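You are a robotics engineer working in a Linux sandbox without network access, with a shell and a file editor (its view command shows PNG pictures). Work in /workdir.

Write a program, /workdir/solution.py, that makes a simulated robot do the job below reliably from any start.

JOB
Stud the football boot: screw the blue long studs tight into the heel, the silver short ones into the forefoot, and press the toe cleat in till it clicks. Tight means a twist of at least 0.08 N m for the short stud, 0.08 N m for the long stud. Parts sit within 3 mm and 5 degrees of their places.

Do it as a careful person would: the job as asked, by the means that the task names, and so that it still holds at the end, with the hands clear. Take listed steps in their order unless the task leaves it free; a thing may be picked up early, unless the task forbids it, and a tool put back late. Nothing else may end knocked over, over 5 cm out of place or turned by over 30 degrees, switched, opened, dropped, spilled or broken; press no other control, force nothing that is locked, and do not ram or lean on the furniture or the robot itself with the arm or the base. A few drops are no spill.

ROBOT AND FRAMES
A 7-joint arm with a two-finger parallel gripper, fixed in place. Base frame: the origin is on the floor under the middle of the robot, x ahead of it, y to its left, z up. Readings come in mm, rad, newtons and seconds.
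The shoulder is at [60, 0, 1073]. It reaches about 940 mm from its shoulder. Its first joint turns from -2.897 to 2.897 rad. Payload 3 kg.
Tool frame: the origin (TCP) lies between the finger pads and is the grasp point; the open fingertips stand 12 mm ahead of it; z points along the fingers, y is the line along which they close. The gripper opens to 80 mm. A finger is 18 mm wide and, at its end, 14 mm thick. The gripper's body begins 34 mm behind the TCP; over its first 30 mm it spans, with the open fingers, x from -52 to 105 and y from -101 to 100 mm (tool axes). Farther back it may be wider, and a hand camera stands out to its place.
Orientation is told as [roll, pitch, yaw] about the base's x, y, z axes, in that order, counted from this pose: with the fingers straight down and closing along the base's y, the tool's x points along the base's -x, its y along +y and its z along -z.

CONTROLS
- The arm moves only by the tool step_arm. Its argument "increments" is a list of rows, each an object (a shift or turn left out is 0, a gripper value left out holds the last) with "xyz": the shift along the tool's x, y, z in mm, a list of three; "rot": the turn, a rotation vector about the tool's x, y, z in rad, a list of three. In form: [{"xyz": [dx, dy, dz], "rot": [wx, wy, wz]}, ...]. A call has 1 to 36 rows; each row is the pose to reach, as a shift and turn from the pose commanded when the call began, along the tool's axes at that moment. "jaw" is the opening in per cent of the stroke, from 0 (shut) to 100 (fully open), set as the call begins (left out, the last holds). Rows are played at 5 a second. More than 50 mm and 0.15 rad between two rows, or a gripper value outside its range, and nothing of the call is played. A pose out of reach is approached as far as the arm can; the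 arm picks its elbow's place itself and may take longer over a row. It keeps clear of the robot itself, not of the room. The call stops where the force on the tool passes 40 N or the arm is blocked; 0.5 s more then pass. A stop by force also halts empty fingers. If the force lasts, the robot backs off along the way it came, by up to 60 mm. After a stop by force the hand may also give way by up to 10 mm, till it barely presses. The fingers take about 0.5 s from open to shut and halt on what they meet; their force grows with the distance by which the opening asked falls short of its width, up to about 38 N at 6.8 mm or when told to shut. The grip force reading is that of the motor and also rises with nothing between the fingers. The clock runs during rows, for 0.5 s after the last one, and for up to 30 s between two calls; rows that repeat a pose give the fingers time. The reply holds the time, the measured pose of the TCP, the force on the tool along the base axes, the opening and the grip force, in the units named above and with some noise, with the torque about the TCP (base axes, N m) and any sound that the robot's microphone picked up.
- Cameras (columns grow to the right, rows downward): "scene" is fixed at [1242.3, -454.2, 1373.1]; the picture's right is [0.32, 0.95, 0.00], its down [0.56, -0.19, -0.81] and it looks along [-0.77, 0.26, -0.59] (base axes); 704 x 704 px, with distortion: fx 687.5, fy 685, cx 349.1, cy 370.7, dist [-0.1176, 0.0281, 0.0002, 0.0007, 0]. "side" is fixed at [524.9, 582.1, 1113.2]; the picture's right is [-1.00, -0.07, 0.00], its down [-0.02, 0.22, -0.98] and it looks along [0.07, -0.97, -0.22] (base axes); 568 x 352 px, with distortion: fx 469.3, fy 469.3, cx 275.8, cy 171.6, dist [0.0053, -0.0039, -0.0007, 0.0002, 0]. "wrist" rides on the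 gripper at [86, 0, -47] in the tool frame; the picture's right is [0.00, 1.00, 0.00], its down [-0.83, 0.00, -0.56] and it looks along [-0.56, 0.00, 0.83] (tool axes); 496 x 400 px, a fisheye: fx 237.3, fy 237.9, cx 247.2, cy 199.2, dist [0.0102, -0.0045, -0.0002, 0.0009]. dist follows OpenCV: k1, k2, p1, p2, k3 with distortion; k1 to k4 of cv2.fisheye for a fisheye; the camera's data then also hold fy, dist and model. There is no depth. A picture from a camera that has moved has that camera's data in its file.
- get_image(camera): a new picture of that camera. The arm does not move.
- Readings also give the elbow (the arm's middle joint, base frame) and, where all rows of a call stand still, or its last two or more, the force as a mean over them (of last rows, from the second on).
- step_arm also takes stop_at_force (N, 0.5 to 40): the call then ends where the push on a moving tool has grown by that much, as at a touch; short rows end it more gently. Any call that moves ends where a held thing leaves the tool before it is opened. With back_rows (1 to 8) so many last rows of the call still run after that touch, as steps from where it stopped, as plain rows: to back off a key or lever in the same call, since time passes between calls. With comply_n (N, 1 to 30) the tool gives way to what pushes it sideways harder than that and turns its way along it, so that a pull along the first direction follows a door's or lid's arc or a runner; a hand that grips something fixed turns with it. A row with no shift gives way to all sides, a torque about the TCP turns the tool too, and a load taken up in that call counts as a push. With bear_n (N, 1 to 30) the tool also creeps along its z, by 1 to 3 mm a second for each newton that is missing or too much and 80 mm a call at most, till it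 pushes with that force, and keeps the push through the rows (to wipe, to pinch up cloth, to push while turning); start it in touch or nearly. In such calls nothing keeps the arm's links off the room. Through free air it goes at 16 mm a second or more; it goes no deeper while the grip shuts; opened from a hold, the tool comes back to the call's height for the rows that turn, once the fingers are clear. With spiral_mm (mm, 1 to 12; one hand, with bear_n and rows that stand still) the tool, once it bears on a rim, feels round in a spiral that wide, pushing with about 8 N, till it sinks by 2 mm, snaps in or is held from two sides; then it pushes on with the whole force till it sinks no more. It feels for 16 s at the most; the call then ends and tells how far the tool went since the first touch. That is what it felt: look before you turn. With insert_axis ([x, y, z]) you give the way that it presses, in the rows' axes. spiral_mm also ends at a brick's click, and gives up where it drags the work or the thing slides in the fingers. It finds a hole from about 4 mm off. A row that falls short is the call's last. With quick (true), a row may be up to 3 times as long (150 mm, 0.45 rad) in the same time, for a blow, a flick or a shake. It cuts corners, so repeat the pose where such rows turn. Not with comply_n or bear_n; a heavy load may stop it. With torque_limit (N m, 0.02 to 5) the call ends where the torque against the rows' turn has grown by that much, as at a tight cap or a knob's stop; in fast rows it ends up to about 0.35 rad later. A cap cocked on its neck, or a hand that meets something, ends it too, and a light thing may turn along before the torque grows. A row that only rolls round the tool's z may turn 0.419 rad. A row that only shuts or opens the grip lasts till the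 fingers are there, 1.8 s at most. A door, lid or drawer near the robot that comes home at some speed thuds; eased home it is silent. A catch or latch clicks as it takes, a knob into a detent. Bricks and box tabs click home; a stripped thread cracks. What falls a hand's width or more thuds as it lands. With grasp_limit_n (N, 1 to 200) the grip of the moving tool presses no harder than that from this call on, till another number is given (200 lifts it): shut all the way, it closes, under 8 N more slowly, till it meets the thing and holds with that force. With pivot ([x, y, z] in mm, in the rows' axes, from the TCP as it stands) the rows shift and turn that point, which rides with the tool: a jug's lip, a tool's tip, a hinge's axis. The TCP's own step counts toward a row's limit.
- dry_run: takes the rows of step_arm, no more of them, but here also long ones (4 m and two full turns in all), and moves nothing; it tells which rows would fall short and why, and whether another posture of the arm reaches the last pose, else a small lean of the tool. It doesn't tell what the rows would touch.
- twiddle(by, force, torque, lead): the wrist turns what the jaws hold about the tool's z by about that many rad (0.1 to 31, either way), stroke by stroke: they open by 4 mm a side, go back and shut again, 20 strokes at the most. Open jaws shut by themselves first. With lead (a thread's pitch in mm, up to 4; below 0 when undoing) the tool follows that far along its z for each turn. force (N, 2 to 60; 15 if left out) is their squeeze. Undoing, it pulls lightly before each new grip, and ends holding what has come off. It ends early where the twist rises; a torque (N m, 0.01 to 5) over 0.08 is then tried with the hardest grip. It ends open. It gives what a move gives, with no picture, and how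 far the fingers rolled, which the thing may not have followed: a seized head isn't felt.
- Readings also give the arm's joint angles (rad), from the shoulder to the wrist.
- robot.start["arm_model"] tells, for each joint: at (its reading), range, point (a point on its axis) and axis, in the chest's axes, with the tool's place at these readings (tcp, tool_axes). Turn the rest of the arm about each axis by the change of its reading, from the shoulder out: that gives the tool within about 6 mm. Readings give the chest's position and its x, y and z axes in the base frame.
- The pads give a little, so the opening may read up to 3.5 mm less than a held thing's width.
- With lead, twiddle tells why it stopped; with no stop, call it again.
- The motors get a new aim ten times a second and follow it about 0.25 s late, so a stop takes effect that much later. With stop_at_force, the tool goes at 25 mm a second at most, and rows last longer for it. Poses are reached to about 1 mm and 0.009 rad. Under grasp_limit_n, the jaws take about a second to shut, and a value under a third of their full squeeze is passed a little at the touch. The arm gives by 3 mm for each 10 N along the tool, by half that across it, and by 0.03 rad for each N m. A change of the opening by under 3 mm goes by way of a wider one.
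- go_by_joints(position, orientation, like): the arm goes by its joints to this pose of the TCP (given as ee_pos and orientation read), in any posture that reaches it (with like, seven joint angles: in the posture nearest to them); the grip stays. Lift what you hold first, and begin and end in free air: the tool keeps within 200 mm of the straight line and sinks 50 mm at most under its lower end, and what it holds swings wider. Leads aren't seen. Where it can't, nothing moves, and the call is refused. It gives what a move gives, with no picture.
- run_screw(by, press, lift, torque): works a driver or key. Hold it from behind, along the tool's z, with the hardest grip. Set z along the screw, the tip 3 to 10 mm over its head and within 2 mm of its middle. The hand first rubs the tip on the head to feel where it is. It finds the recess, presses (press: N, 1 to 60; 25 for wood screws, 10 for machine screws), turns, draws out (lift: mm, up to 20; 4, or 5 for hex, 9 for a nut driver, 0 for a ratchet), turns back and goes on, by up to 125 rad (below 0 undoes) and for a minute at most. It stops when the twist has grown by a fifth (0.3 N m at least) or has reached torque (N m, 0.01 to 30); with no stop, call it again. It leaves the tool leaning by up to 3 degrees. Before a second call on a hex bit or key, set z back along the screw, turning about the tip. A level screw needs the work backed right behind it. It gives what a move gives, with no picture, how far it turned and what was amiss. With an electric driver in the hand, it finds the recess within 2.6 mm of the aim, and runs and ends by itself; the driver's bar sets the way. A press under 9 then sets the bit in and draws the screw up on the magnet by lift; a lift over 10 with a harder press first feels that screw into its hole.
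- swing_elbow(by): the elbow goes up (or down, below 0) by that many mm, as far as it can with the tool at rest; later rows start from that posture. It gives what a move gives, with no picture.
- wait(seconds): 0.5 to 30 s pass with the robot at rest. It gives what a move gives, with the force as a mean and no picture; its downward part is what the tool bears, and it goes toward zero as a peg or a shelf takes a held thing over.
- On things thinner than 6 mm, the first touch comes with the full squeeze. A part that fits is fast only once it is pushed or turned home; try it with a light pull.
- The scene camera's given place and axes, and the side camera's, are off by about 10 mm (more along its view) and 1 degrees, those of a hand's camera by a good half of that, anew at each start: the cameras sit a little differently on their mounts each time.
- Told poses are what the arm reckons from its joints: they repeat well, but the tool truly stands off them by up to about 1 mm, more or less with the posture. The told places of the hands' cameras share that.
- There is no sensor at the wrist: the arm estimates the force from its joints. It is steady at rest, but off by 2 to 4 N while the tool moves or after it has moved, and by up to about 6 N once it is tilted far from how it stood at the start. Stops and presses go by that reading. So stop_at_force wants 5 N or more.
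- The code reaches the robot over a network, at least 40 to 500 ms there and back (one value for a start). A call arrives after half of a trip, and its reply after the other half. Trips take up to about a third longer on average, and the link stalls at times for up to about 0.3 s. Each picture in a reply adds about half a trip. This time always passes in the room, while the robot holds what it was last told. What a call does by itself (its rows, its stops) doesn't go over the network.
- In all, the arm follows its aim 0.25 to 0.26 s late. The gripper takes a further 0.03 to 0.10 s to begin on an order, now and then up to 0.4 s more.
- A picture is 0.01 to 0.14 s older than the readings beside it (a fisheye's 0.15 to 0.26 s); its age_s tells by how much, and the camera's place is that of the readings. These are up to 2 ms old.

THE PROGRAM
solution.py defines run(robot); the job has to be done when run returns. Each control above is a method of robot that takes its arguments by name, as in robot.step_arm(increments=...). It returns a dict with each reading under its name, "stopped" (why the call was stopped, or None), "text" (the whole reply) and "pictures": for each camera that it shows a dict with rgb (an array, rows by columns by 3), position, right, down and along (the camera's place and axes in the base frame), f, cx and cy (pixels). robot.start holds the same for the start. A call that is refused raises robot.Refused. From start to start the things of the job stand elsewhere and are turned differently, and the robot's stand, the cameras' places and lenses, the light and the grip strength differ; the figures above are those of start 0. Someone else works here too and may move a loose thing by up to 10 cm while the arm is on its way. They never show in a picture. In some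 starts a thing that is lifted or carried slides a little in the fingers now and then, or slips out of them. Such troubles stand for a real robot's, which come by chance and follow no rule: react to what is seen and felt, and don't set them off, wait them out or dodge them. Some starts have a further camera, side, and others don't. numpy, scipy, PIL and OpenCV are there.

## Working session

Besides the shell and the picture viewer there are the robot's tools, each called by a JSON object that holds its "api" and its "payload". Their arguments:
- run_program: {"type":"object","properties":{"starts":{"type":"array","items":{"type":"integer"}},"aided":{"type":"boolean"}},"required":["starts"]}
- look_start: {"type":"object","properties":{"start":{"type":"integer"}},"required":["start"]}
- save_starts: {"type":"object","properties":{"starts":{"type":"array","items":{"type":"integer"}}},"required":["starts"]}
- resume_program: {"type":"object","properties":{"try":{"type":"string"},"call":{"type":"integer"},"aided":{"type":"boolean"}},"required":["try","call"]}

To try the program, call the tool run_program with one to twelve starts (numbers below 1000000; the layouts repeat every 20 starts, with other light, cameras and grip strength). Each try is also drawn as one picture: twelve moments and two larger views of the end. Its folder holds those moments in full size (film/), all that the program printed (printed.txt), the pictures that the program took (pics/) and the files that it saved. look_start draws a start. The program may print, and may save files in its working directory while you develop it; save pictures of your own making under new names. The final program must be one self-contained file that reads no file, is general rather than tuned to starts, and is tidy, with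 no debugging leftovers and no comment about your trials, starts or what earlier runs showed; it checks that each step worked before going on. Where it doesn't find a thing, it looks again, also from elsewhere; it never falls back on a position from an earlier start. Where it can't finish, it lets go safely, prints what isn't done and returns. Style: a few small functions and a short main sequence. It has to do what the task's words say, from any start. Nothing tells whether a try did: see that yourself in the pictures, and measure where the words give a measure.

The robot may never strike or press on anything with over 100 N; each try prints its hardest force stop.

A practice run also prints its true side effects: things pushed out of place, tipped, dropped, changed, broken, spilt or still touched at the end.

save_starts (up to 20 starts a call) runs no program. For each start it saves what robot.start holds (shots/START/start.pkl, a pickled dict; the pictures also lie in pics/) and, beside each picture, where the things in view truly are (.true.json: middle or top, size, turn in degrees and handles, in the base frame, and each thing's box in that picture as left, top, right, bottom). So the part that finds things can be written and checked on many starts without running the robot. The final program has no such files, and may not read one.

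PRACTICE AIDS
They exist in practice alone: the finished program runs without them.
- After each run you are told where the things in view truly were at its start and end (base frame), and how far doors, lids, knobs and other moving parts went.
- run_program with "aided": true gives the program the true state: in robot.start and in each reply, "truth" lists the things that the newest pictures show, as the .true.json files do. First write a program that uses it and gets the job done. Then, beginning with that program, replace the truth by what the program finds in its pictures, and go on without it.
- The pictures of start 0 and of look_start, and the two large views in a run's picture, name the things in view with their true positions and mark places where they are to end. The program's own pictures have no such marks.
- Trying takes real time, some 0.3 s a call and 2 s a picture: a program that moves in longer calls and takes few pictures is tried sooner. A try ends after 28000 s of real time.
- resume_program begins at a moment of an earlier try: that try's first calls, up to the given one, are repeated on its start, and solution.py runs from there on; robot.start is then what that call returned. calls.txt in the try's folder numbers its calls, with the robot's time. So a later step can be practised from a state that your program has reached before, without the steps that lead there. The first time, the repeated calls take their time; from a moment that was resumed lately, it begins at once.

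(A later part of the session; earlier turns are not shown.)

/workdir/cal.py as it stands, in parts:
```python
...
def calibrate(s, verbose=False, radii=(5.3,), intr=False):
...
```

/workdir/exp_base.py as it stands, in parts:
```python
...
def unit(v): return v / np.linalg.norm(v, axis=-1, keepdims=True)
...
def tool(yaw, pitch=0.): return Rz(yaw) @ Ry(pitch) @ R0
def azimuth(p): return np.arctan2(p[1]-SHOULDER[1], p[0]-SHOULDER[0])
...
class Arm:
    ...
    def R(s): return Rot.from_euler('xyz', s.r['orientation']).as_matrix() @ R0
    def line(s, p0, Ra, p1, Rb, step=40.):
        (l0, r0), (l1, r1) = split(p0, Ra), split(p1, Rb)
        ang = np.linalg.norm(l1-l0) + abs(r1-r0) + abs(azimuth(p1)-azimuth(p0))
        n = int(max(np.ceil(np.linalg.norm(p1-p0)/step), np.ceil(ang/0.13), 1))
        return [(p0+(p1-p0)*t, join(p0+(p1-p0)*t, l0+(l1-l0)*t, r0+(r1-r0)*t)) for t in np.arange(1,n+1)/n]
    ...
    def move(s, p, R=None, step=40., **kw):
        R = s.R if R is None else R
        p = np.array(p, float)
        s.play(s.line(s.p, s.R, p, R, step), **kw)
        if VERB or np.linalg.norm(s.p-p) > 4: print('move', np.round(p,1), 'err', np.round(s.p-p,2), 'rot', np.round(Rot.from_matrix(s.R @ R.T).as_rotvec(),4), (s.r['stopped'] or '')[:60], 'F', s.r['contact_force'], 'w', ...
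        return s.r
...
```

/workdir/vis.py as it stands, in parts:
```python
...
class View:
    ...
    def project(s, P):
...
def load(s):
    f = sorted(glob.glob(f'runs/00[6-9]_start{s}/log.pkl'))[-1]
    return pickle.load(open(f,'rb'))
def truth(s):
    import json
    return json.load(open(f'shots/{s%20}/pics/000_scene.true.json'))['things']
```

View /workdir/v/a.png

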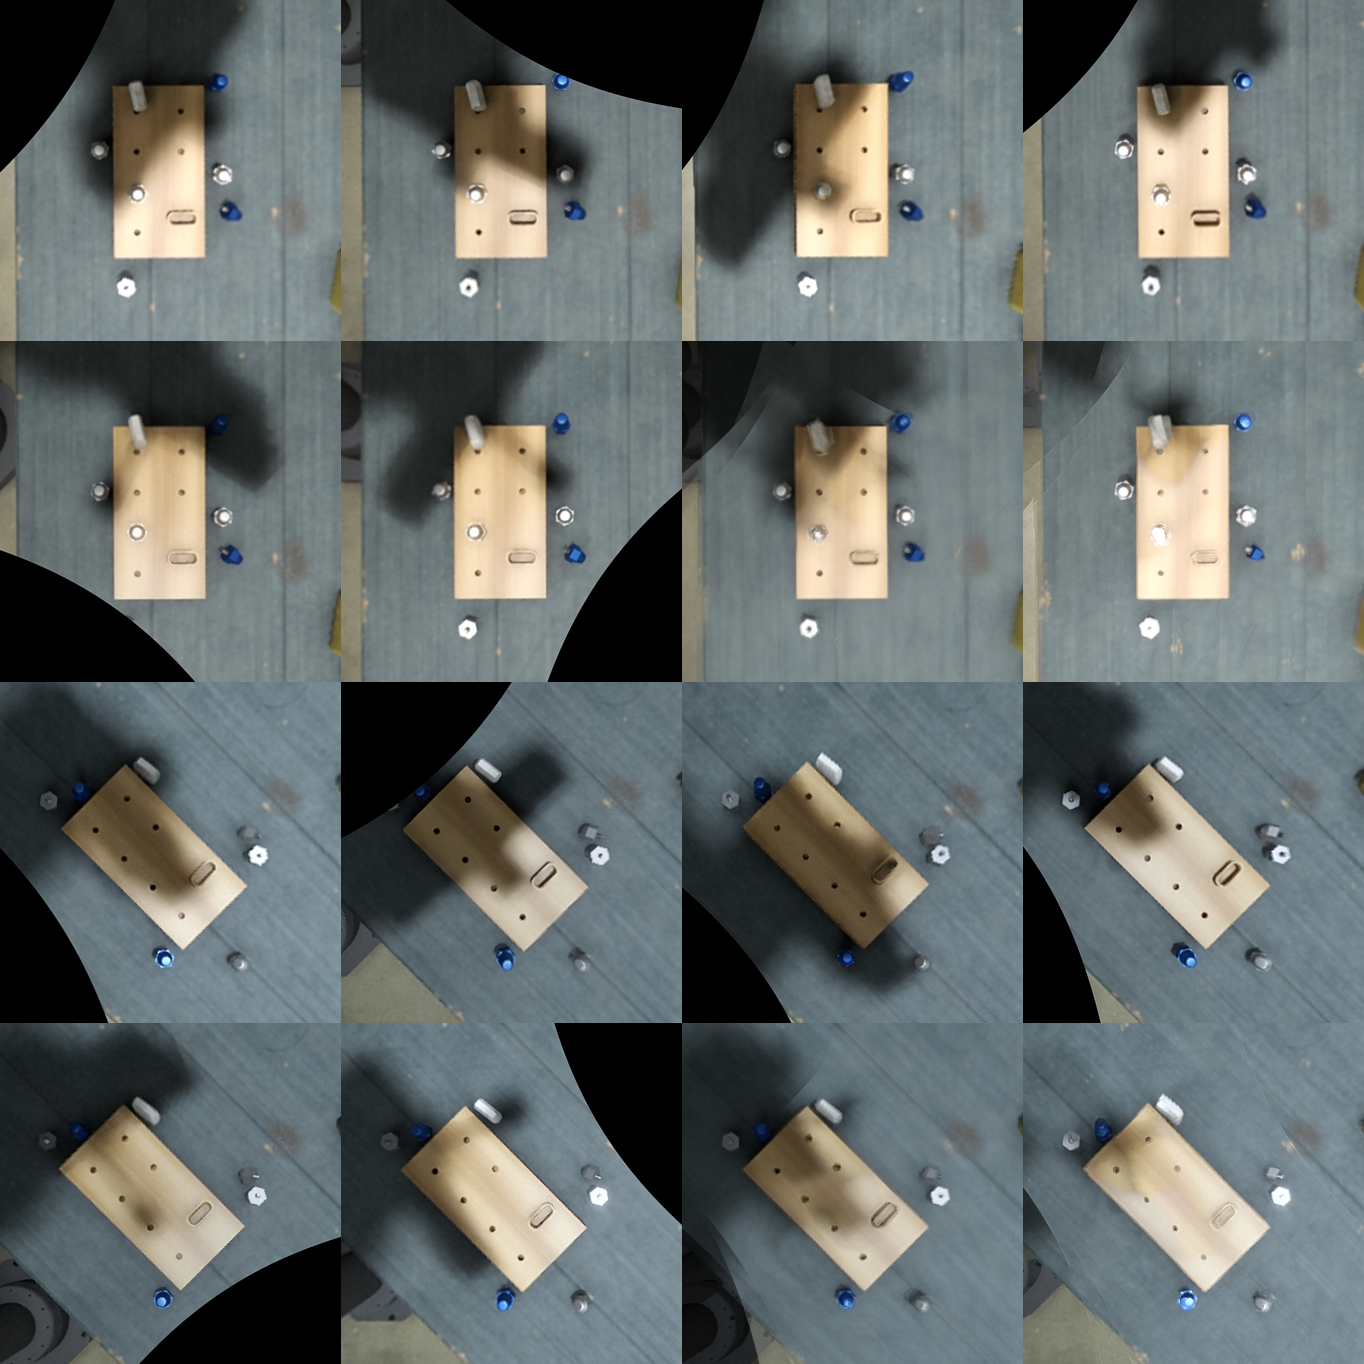

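```bash
cd /workdir; cat > eng.py <<'E'
from vis import *
from scipy.spatial import ConvexHull
from scipy.optimize import minimize
def ring(r, z, n=24, half=0., phase=0.):
    a = (np.arange(n)+.5)*2*np.pi/n + phase
    return np.c_[r*np.cos(a), r*np.sin(a)+half*np.sign(np.sin(a)), np.full(n, z)]
class Shape:
    def __init__(s, *pieces, step=1.5):
        s.hulls=[]; rows=[]
        for k, rings in enumerate(pieces):
            h = ConvexHull(np.vstack(rings)); s.hulls.append(np.unique(h.equations.round(6),axis=0))
            for i, near in enumerate(h.neighbors):
                for m, j in enumerate(near):
                    n1, n2 = h.equations[i,:3], h.equations[j,:3]
                    if j > i and n1@n2 < 0.9995:
                        a, b = h.points[np.delete(h.simplices[i], m)]; L=np.linalg.norm(b-a); n=int(np.ceil(L/step))
                        rows += [np.r_[a+(b-a)*t, (b-a)/n, n1, n2, k] for t in (np.arange(n)+.5)/n]
        r=np.array(rows); s.P, s.T, s.N1, s.N2, s.k = r[:,:3], r[:,3:6], r[:,6:9], r[:,9:12], r[:,12]
        s.sharp = (s.N1*s.N2).sum(1) < 0.87
        s.V = np.vstack([np.vstack(p) for p in pieces])
        s.D = [s.P@H[:,:3].T + H[:,3] for H in s.hulls]
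    def edges(s, eye):
        v = unit(eye - s.P.mean(0))
        a, b = s.N1@v > 0, s.N2@v > 0
        i = np.flatnonzero((a != b) | (a & b & s.sharp))
        keep = np.ones(len(i), bool)
        for k, (H, D) in enumerate(zip(s.hulls, s.D)):
            nv = H[:,:3]@v + 1e-9; t = -(D[i]+0.02)/nv
            keep &= (s.k[i]==k) | (np.maximum(t[:, nv<0].max(1), 0) > t[:, nv>0].min(1))
        i = i[keep]
        return s.P[i], s.T[i]
def stud(body, hexh=8., rt=5., rb=7.9, pin=5.5, rp=2.4):
    return Shape([ring(rp,0,12), ring(rp,pin,12)], [ring(9.24,pin,6), ring(9.24,pin+hexh,6)], [ring(rb,pin+hexh), ring(rt,pin+body)])
def cleat():
    def oct(w,l,c,z): return np.array([[sx*a,sy*b,z] for sx in (-1,1) for sy in (-1,1) for a,b in ((w,l-c),(w-c,l))],float)
    return Shape([ring(3,0,12,8), ring(3,6,12,8)], [ring(6,6,16,8), ring(6,12,16,8), oct(2.5,11,0.1,20)])
def field(img, s1=0.8, s2=2.5, eps=0.012):
    L = cv2.GaussianBlur(np.log(img.astype(np.float32)+20), (0,0), s1)
    gx, gy = cv2.Sobel(L,-1,1,0)/8, cv2.Sobel(L,-1,0,1)/8
    xx, yy, xy = (gx*gx).mean(2), (gy*gy).mean(2), (gx*gy).mean(2)
    n = cv2.GaussianBlur(xx+yy,(0,0),s2) + eps**2
    return np.dstack([(xx-yy)/n, 2*xy/n])
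def body_pose(t):
    """truth -> (R, origin) assuming yaw = local x heading"""
    pass
def draw(view, shape, R, o, img, c, sc, col=(0,255,255)):
    P,T = shape.edges(R.T@(view.c-o))
    for u in view.project(P@R.T+o):
        cv2.circle(img, tuple(np.round((u-c)*sc+img.shape[0]/2-.5).astype(int)), 1, col, -1)
def crop(view, P, n=64, sc=4):
    c = view.project(P)
    w = cv2.getRectSubPix(view.rgb.copy(), (n,n), tuple(map(float,c)))
    w = cv2.resize(w,None,fx=sc,fy=sc,interpolation=cv2.INTER_CUBIC)[:,:,::-1]
    return np.ascontiguousarray((255*(np.clip(w/max(np.percentile(w,99),1),0,1))**0.8).astype(np.uint8)), c
E
cat > z.py <<'E'
from eng import *
FX=pickle.load(open('fix.pkl','rb'))
rows=[]
for s,i in ((0,6),(17,6),(17,3),(17,1),(0,5)):
    t=truth(s)[1+i]
    V=[View(l['pic'],FX[s]) for l in load(s) if l['tag']==f'part{i}']
    V+= sorted([View(l['pic'],FX[s]) for l in load(s) if l['tag'].startswith('part') and l['tag']!=f'part{i}'], key=lambda v:np.linalg.norm(v.c-t['centre']))[:3]
    rows.append(np.hstack([crop(v,np.array(t['centre'])-[0,0,1.5],80,3)[0] for v in V[:6]]))
cv2.imwrite('v/a.png',np.vstack(rows))
E
python3 z.py
```

```text
(no output)
```

View /workdir/v/a.png

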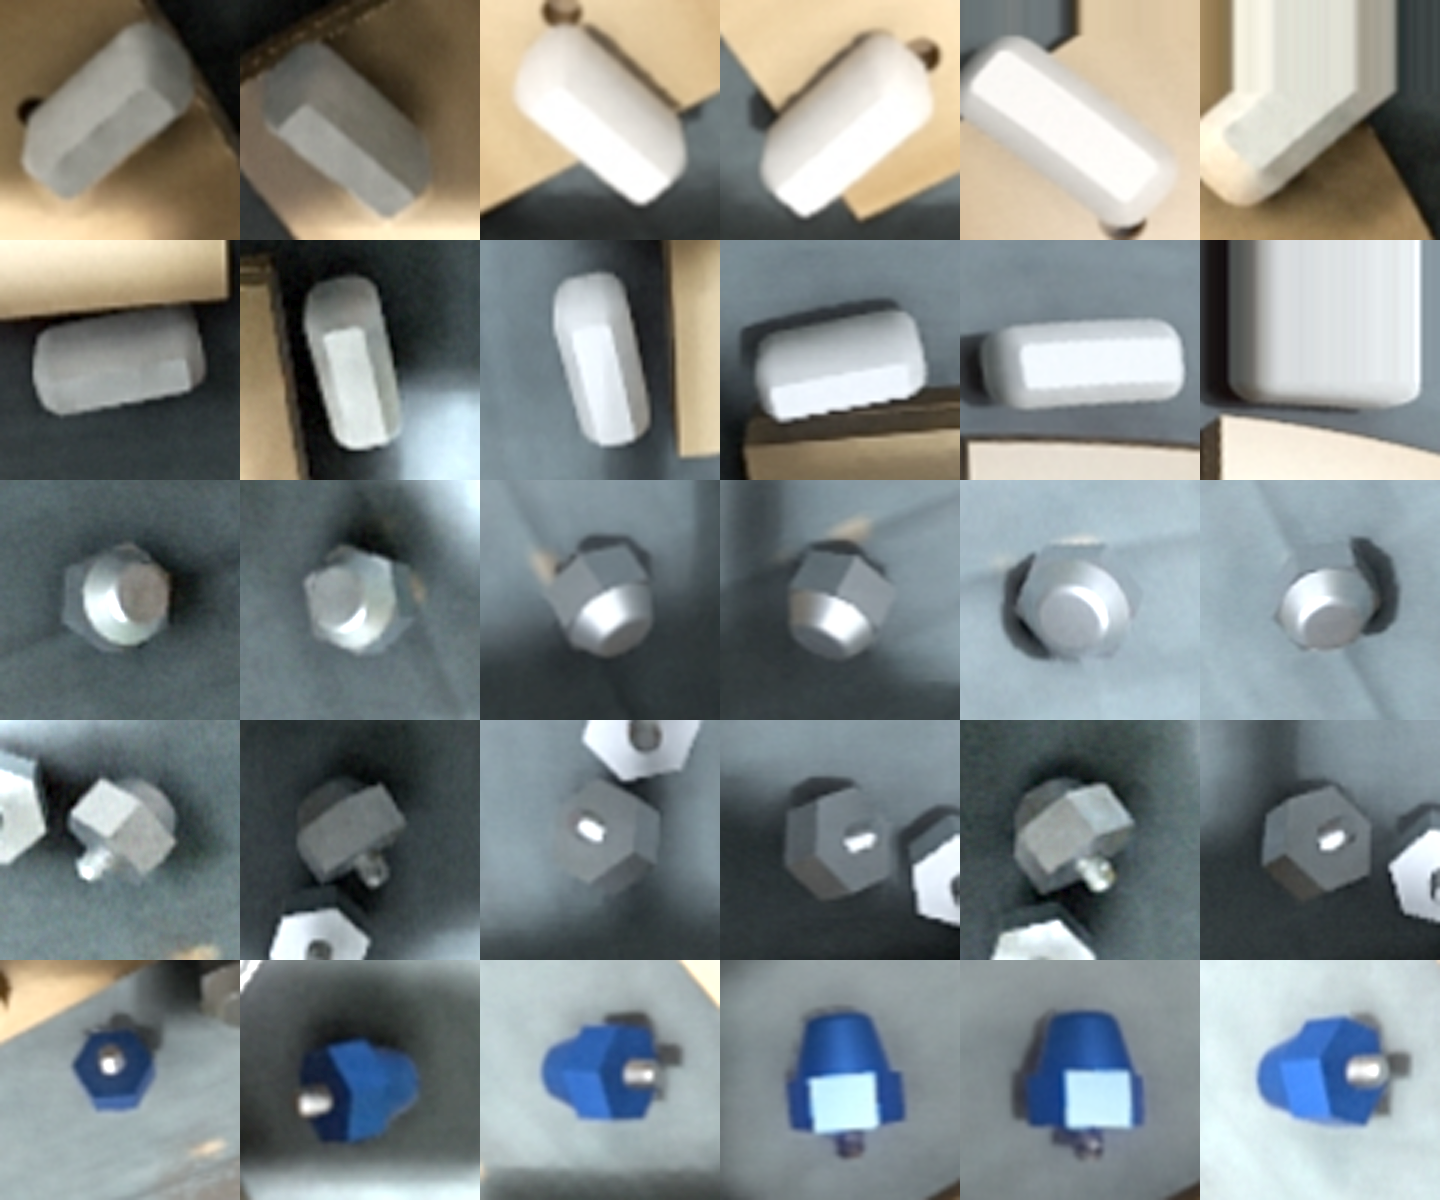

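```bash
cd /workdir; cp runs/006_start0/solution.py solution.py; sed -i "s/00\[6-9\]_start/00[69]_start/" vis.py
```

```text
(no output)
```

{"api": "run_program", "payload": {"starts": [13,15,16,9,6], "aided": true}}

```text
start 13: the program ran to its end; ended at 134 s after 88 calls; force stops 0; side effects: none; picture: runs/009_start13/film.png
truly, at the start (base frame, mm): football boot middle [457.0, 419.0, 792.0], turned 9.0 degrees; short stud middle [589.0, 129.0, 729.0], turned 156.0 degrees; short stud middle [655.0, 254.0, 729.0], turned -141.0 degrees; short stud middle [532.0, 208.0, 729.0], turned 32.0 degrees; short stud middle [660.0, 67.0, 729.0], turned -76.0 degrees; long stud middle [581.0, 267.0, 728.0], turned -44.0 degrees; long stud middle [680.0, 214.0, 732.0], turned 32.0 degrees; toe cleat middle [747.0, 180.0, 730.0], turned -81.0 degrees; stud block middle [636.0, 170.0, 731.0], turned -45.0 degrees
truly, at the end (base frame, mm): football boot middle [457.0, 419.0, 792.0], turned 9.0 degrees; short stud middle [589.0, 129.0, 729.0], turned 156.0 degrees; short stud middle [655.0, 254.0, 729.0], turned -141.0 degrees; short stud middle [532.0, 208.0, 729.0], turned 32.0 degrees; short stud middle [660.0, 67.0, 729.0], turned -76.0 degrees; long stud middle [581.0, 267.0, 728.0], turned -44.0 degrees; long stud middle [680.0, 214.0, 732.0], turned 32.0 degrees; toe cleat middle [747.0, 180.0, 730.0], turned -81.0 degrees; stud block middle [636.0, 170.0, 731.0], turned -45.0 degrees; sponge middle [884.0, 247.0, 736.0]; shoe cleaner spray trigger middle [913.0, 161.0, 900.0], turned to -0.0 degrees (shut 0.0, open 20.0); shoe cleaner spray middle [940.0, 148.0, 832.0], turned -25.0 degrees; brown dusting brush middle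 [948.0, 403.0, 737.0], turned 43.0 degrees; cream polishing rag middle [781.0, 593.0, 726.0], its own corners [[707.0, 556.0, 723.0], [710.0, 557.0, 729.0], [806.0, 670.0, 729.0], [803.0, 670.0, 723.0]], 55% lying open
truly, parts that move: shoe cleaner spray trigger turns from 0 (shut) to 20 (open) degrees: -0 at the start, -0 to -0 on the way, -0 at the end

start 15: the program ran to its end; ended at 135 s after 92 calls; force stops 0; side effects: none; picture: runs/009_start15/film.png
truly, at the start (base frame, mm): football boot middle [535.0, 393.0, 792.0], turned 21.0 degrees; short stud middle [719.0, 229.0, 729.0], turned -158.0 degrees; short stud middle [756.0, 207.0, 729.0], turned 139.0 degrees; short stud middle [638.0, 164.0, 729.0], turned 104.0 degrees; short stud middle [861.0, 107.0, 729.0], turned -91.0 degrees; long stud middle [668.0, 206.0, 728.0], turned 139.0 degrees; long stud middle [799.0, 168.0, 732.0], turned 138.0 degrees; toe cleat middle [824.0, 156.0, 726.0], turned 139.0 degrees
truly, at the end (base frame, mm): football boot middle [535.0, 393.0, 792.0], turned 21.0 degrees; short stud middle [719.0, 229.0, 729.0], turned -158.0 degrees; short stud middle [756.0, 207.0, 729.0], turned 139.0 degrees; short stud middle [638.0, 164.0, 729.0], turned 104.0 degrees; short stud middle [861.0, 107.0, 729.0], turned -91.0 degrees; long stud middle [668.0, 206.0, 728.0], turned 139.0 degrees; long stud middle [771.0, 248.0, 728.0], turned -152.0 degrees; toe cleat middle [824.0, 156.0, 726.0], turned 139.0 degrees; stud block middle [741.0, 125.0, 731.0], turned -48.0 degrees; sponge middle [990.0, 212.0, 736.0]; shoe cleaner spray trigger middle [1019.0, 126.0, 900.0], turned to -0.0 degrees (shut 0.0, open 20.0); shoe cleaner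 spray middle [1047.0, 113.0, 832.0], turned -25.0 degrees; cream polishing rag middle [887.0, 558.0, 726.0], its own corners [[813.0, 521.0, 723.0], [816.0, 521.0, 729.0], [912.0, 634.0, 729.0], [909.0, 635.0, 723.0]], 55% lying open
truly, parts that move: shoe cleaner spray trigger turns from 0 (shut) to 20 (open) degrees: -0 at the start, -0 to -0 on the way, -0 at the end

start 16: the program ran to its end; ended at 120 s after 88 calls; force stops 0; side effects: none; picture: runs/009_start16/film.png
truly, at the start (base frame, mm): football boot middle [376.0, 555.0, 792.0], turned -73.0 degrees; short stud middle [535.0, 478.0, 729.0], turned -56.0 degrees; short stud middle [606.0, 403.0, 740.0], turned -12.0 degrees; short stud middle [645.0, 394.0, 740.0], turned -12.0 degrees; short stud middle [528.0, 357.0, 729.0], turned 69.0 degrees; long stud middle [612.0, 357.0, 732.0], turned -92.0 degrees; long stud middle [664.0, 483.0, 728.0], turned 60.0 degrees; toe cleat middle [768.0, 473.0, 726.0], turned -171.0 degrees
truly, at the end (base frame, mm): football boot middle [376.0, 555.0, 792.0], turned -73.0 degrees; short stud middle [535.0, 478.0, 729.0], turned -56.0 degrees; short stud middle [606.0, 403.0, 740.0], turned -12.0 degrees; short stud middle [645.0, 394.0, 740.0], turned -12.0 degrees; short stud middle [528.0, 357.0, 729.0], turned 69.0 degrees; long stud middle [612.0, 357.0, 732.0], turned -92.0 degrees; long stud middle [664.0, 483.0, 728.0], turned 60.0 degrees; toe cleat middle [768.0, 473.0, 726.0], turned -171.0 degrees; stud block middle [630.0, 420.0, 731.0], turned -12.0 degrees; sponge middle [750.0, 650.0, 736.0]; shoe cleaner spray trigger middle [831.0, 610.0, 900.0], turned to -0.0 degrees (shut 0.0, open 20.0);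 shoe cleaner spray middle [860.0, 620.0, 832.0], turned 20.0 degrees; pale buffing brush middle [810.0, 745.0, 737.0], turned -5.0 degrees; brown dusting brush middle [685.0, 805.0, 737.0], turned 88.0 degrees; black polishing brush middle [815.0, 820.0, 737.0], turned 4.0 degrees
truly, parts that move: shoe cleaner spray trigger turns from 0 (shut) to 20 (open) degrees: -0 at the start, -0 to -0 on the way, -0 at the end

start 9: the program crashed; ended at 11 s after 16 calls; force stops 0; side effects: none; picture: runs/009_start9/film.png
truly, at the start (base frame, mm): football boot middle [35.0, 710.0, 792.0], turned 129.0 degrees; short stud middle [276.0, 727.0, 729.0], turned -24.0 degrees; short stud middle [496.0, 651.0, 728.0], turned 32.0 degrees; short stud middle [408.0, 645.0, 740.0], turned 0.0 degrees; short stud middle [261.0, 643.0, 729.0], turned 47.0 degrees; long stud middle [353.0, 734.0, 732.0], turned 77.0 degrees; long stud middle [394.0, 597.0, 728.0], turned 34.0 degrees; toe cleat middle [460.0, 728.0, 730.0], turned -175.0 degrees
truly, at the end (base frame, mm): football boot middle [35.0, 710.0, 792.0], turned 129.0 degrees; short stud middle [276.0, 727.0, 729.0], turned -24.0 degrees; short stud middle [496.0, 651.0, 728.0], turned 32.0 degrees; short stud middle [408.0, 645.0, 740.0], turned 0.0 degrees; short stud middle [261.0, 643.0, 729.0], turned 47.0 degrees; long stud middle [353.0, 734.0, 732.0], turned 77.0 degrees; long stud middle [394.0, 597.0, 728.0], turned 34.0 degrees; toe cleat middle [460.0, 728.0, 730.0], turned -175.0 degrees
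move [ 34.6 720.  992. ] err [ -91.15 -183.89   37.1 ] rot [-0.005  -0.0012 -0.899 ]  F [-1.5, -2.3, 0.8] w 80.1 t 3.7
move [ 75.  711.4 972. ] err [-131.68 -175.61   57.1 ] rot [-0.0026  0.0012  0.6678]  F [-2.1, -1.6, 1.9] w 80.1 t 4.5
move [ 36.8 658.4 959.1] err [-76.72 -99.89  57.88] rot [-0.3918  0.2152 -0.7128]  F [-1.8, -1.5, 0.6] w 80.1 t 6.2
move [ 85.  731.8 970.8] err [-124.88 -173.37   46.34] rot [-0.0684 -0.3714 -0.7489]  F [-0.7, -1.6, -0.1] w 80.1 t 7.1
move [-16.4 728.2 970.8] err [ -23.51 -169.8    46.34] rot [ 0.2271  0.4708 -0.7156]  F [-0.7, -1.9, 0.1] w 80.1 t 7.9
move [ 34.7 718.7 968.3] err [ -74.59 -160.27   48.85] rot [ 0.3332 -0.0391 -0.7475]  F [-0.4, -1.4, 0.4] w 80.1 t 8.8
move [ -5.  708.6 972. ] err [ -34.92 -150.19   45.1 ] rot [ 0.0267  0.1137 -2.3137]  F [-0.2, -1.5, 0.9] w 80.1 t 9.6
Traceback (most recent call last):
  File "solution.py", line 80, in run
    a.move(p, R, jaw=100); a.shot('boot')
    ~~~~~~^^^^^^^^^^^^^^^
  File "solution.py", line 57, in move
    s.play(s.line(s.p, s.R, p, R, step), **kw)
    ~~~~~~^^^^^^^^^^^^^^^^^^^^^^^^^^^^^^^^^^^^
  File "solution.py", line 51, in play
    s.r = s.robot.step_arm(increments=rows, **kw)
          ~~~~~~~~~~~~~~~~^^^^^^^^^^^^^^^^^^^^^^^
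Refused: row 1 steps farther than a row can; nothing moved

start 6: the program ran to its end; ended at 112 s after 92 calls; force stops 0; side effects: none; picture: runs/009_start6/film.png
truly, at the start (base frame, mm): football boot middle [26.0, 728.0, 792.0], turned 38.0 degrees; short stud middle [280.0, 658.0, 729.0], turned 110.0 degrees; short stud middle [394.0, 607.0, 729.0], turned -8.0 degrees; short stud middle [400.0, 648.0, 740.0], turned 0.0 degrees; short stud middle [477.0, 675.0, 729.0], turned 72.0 degrees; long stud middle [304.0, 601.0, 728.0], turned -97.0 degrees; long stud middle [475.0, 616.0, 732.0], turned 177.0 degrees; toe cleat middle [425.0, 692.0, 747.0], turned 0.0 degrees
truly, at the end (base frame, mm): football boot middle [26.0, 728.0, 792.0], turned 38.0 degrees; short stud middle [280.0, 658.0, 729.0], turned 110.0 degrees; short stud middle [394.0, 607.0, 729.0], turned -8.0 degrees; short stud middle [400.0, 648.0, 740.0], turned 0.0 degrees; short stud middle [477.0, 675.0, 729.0], turned 72.0 degrees; long stud middle [304.0, 601.0, 728.0], turned -97.0 degrees; long stud middle [475.0, 616.0, 732.0], turned 177.0 degrees; toe cleat middle [425.0, 692.0, 747.0], turned 0.0 degrees; stud block middle [380.0, 670.0, 731.0], turned 0.0 degrees; sponge middle [500.0, 900.0, 736.0]; shoe cleaner spray trigger middle [581.0, 860.0, 900.0], turned to -0.0 degrees (shut 0.0, open 20.0); shoe cleaner spray middle [610.0, 870.0, 832.0], turned 20.0 degrees; pale buffing brush middle [560.0, 995.0, 737.0], turned -5.0 degrees; brown dusting brush middle [435.0, 1055.0, 737.0], turned 88.0 degrees; black polishing brush middle [565.0, 1070.0, 737.0], turned 4.0 degrees
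truly, parts that move: shoe cleaner spray trigger turns from 0 (shut) to 20 (open) degrees: -0 at the start, -0 to -0 on the way, -0 at the end
```

```bash
cd /workdir; cat exp_base.py > solution.py; cat >> solution.py <<'E'
def run(robot):
    a = Arm(robot); d=np.radians
    p=np.array([34.6,720,992]); R=tool(azimuth(p))
    way=a.line(a.p,a.R,p,R)
    rows=[dict(xyz=list(a.R.T@(q-a.p)), rot=list(Rot.from_matrix(a.R.T@Q).as_rotvec())) for q,Q in way]
    r=robot.dry_run(increments=rows); print(len(rows), {k:v for k,v in r.items() if k not in ('truth',)})
    r=a.move(p,R); print(r['text'])
    az=azimuth(p)
    a.r=robot.go_by_joints(position=list(p), orientation=[0,0,az], like=[az,0.4,0,1.7,0,1.0,0]); print(a.r['text'])
    for q,RR in (([60,830,880],R),([60,760,735+150],tool(az,0.6)),([60,600,900],tool(az,-1.1))):
        rows=[dict(xyz=list(a.R.T@(q-a.p)), rot=list(Rot.from_matrix(a.R.T@RR).as_rotvec()))]
        r=robot.dry_run(increments=rows); print({k:v for k,v in r.items() if k not in ('truth',)})
E
```

```text
(no output)
```

{"api": "run_program", "payload": {"starts": [9]}}

```text
start 9: the program crashed; ended at 4 s after 3 calls; force stops 0; side effects: none; picture: runs/010_start9/film.png
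truly, at the start (base frame, mm): football boot middle [35.0, 710.0, 792.0], turned 129.0 degrees; short stud middle [276.0, 727.0, 729.0], turned -24.0 degrees; short stud middle [496.0, 651.0, 728.0], turned 32.0 degrees; short stud middle [408.0, 645.0, 740.0], turned 0.0 degrees; short stud middle [261.0, 643.0, 729.0], turned 47.0 degrees; long stud middle [353.0, 734.0, 732.0], turned 77.0 degrees; long stud middle [394.0, 597.0, 728.0], turned 34.0 degrees; toe cleat middle [460.0, 728.0, 730.0], turned -175.0 degrees
truly, at the end (base frame, mm): football boot middle [35.0, 710.0, 792.0], turned 129.0 degrees; short stud middle [276.0, 727.0, 729.0], turned -24.0 degrees; short stud middle [496.0, 651.0, 728.0], turned 32.0 degrees; short stud middle [408.0, 645.0, 740.0], turned 0.0 degrees; short stud middle [261.0, 643.0, 729.0], turned 47.0 degrees; long stud middle [353.0, 734.0, 732.0], turned 77.0 degrees; long stud middle [394.0, 597.0, 728.0], turned 34.0 degrees; toe cleat middle [460.0, 728.0, 730.0], turned -175.0 degrees
20 {'stopped': None, 'text': "would fall short: row 10, 11, 12, 13, 14, 15, 16, 17, 18, 19, 20 (row 10: the arm would meet the robot's body; short by 9.0 mm and 0.035 rad; another posture of the arm reaches the last pose)", 'would fall short': "row 10, 11, 12, 13, 14, 15, 16, 17, 18, 19, 20 (row 10: the arm would meet the robot's body; short by 9.0 mm and 0.035 rad; another posture of the arm reaches the last pose)", 'pictures': {}}
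move [ 34.6 720.  992. ] err [ -91.5 -184.2   37.6] rot [ 0.0011 -0.0027 -0.9021]  F [-0.1, -1.4, 0.8] w 80.1 t 3.7
clock: 3.7
ee_pos: [-56.9, 535.8, 1029.6]
orientation: [-0.002, -0.002, 0.704]
contact_force: [-0.1, -1.4, 0.8]
wrist_torque: [0.07, -0.11, -0.01]
gripper_width: 80.1
gripper_force: 0.0
joint angles: [-0.044, -1.265, 1.351, 2.021, 1.197, 1.627, 0.33]
elbow: [-232.0, 93.1, 1185.0]
out of reach, approached as far as the arm can: row 10 (row 10: the arm would meet the robot's body; short by 9.0 mm and 0.035 rad)
joints allow a turn about the tool's z of: [1.745, 0.0]
chest position: [0.0, 0.2, 1073.0]
chest axes: [[1.0, -0.0001, 0.0], [0.0001, 1.0, 0.0], [0.0, 0.0, 1.0]]
Traceback (most recent call last):
  File "solution.py", line 161, in run
    a.r=robot.go_by_joints(position=list(p), orientation=[0,0,az], like=[az,0.4,0,1.7,0,1.0,0]); print(a.r['text'])
        ~~~~~~~~~~~~~~~~~~^^^^^^^^^^^^^^^^^^^^^^^^^^^^^^^^^^^^^^^^^^^^^^^^^^^^^^^^^^^^^^^^^^^^^
Refused: it found no way there; nothing moved
```

```bash
cd /workdir; head -c 1500 runs/010_start9/printed.txt
```

```text
20 {'stopped': None, 'text': "would fall short: row 10, 11, 12, 13, 14, 15, 16, 17, 18, 19, 20 (row 10: the arm would meet the robot's body; short by 9.0 mm and 0.035 rad; another posture of the arm reaches the last pose)", 'would fall short': "row 10, 11, 12, 13, 14, 15, 16, 17, 18, 19, 20 (row 10: the arm would meet the robot's body; short by 9.0 mm and 0.035 rad; another posture of the arm reaches the last pose)", 'pictures': {}}
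move [ 34.6 720.  992. ] err [ -91.5 -184.2   37.6] rot [ 0.0011 -0.0027 -0.9021]  F [-0.1, -1.4, 0.8] w 80.1 t 3.7
clock: 3.7
ee_pos: [-56.9, 535.8, 1029.6]
orientation: [-0.002, -0.002, 0.704]
contact_force: [-0.1, -1.4, 0.8]
wrist_torque: [0.07, -0.11, -0.01]
gripper_width: 80.1
gripper_force: 0.0
joint angles: [-0.044, -1.265, 1.351, 2.021, 1.197, 1.627, 0.33]
elbow: [-232.0, 93.1, 1185.0]
out of reach, approached as far as the arm can: row 10 (row 10: the arm would meet the robot's body; short by 9.0 mm and 0.035 rad)
joints allow a turn about the tool's z of: [1.745, 0.0]
chest position: [0.0, 0.2, 1073.0]
chest axes: [[1.0, -0.0001, 0.0], [0.0001, 1.0, 0.0], [0.0, 0.0, 1.0]]
Traceback (most recent call last):
  File "solution.py", line 161, in run
    a.r=robot.go_by_joints(position=list(p), orientation=[0,0,az], like=[az,0.4,0
```

```bash
cd /workdir
cat > z.py <<'E'
from cal import *
from eng import *
FX={}
for s in (0,17,13,15,16,6):
    fix,P=calibrate(s,True,(3.7,5.3))
    v=View([l for l in load(s) if l['tag']=='boot'][0]['pic'])
    fix[:3]+=v.A0.T@[0,0,865-P[:,2].mean()]
    FX[s]=fix
pickle.dump(FX,open('fix.pkl','wb'))
rows=[]
for s,i in ((13,6),(15,6),(16,6)):
    t=truth(s)[1+i]
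    V=[View(l['pic'],FX[s]) for l in load(s) if l['tag']==f'part{i}']
    V+= sorted([View(l['pic'],FX[s]) for l in load(s) if l['tag'].startswith('part') and l['tag']!=f'part{i}'], key=lambda v:np.linalg.norm(v.c-t['centre']))[:4]
    rows.append(np.hstack([crop(v,np.array(t['centre']),80,3)[0] for v in V[:5]]))
cv2.imwrite('v/a.png',np.vstack(rows))
E
python3 z.py
```

```text
0 fix [-0.12  6.06  2.39] [ 0.13  0.59 -0.21] [0. 0. 0.] n 60 med 0.35 rms 1.53 score 0.87
[[-89.5, 25.8, 862.7], [-89.9, -27.6, 862.7], [19.0, 31.8, 862.8], [19.0, -35.9, 863.4], [73.0, 35.9, 863.3], [73.1, -33.6, 863.6]]
17 fix [-4.2   1.87  1.33] [-0.46  0.71  0.24] [0. 0. 0.] n 59 med 0.24 rms 0.42 score 0.98
[[-90.3, 26.0, 863.5], [-90.2, -26.9, 863.5], [18.1, 32.5, 863.6], [18.0, -35.1, 863.5], [72.1, 37.4, 863.5], [71.9, -32.6, 863.8]]
13 fix [ 2.77 -2.92 15.39] [-0.79 -1.5   1.26] [0. 0. 0.] n 43 med 1.33 rms 3.51 score 0.75
[[-87.3, 29.1, 851.5], [-87.8, -26.8, 846.5], [18.6, 31.4, 861.4], [16.9, -34.8, 860.3], [76.2, 36.1, 854.1], [73.2, -34.3, 855.6]]
15 fix [2.   2.69 3.32] [-0.35  0.43 -0.16] [0. 0. 0.] n 59 med 0.15 rms 1.32 score 0.9
[[-90.0, 26.2, 863.9], [-90.0, -27.4, 864.2], [19.1, 32.5, 863.8], [18.9, -35.8, 864.1], [73.8, 37.1, 863.7], [73.7, -33.5, 863.8]]
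16 fix [-1.47  2.5  19.02] [-0.25  0.01 -0.16] [0. 0. 0.] n 57 med 0.27 rms 0.52 score 0.84
[[-90.7, 26.8, 863.5], [-90.1, -27.0, 863.9], [19.0, 33.6, 864.8], [19.4, -34.5, 864.5], [73.6, 38.7, 864.9], [73.8, -31.9, 864.6]]
6 fix [-0.95  1.49 -0.02] [-0.01 -0.6   1.01] [0. 0. 0.] n 59 med 0.31 rms 0.66 score 0.95
[[-90.5, 29.0, 864.1], [-90.6, -24.9, 864.7], [19.7, 34.5, 864.7], [19.2, -34.0, 864.9], [74.3, 38.9, 864.6], [73.5, -32.1, 865.7]]
```

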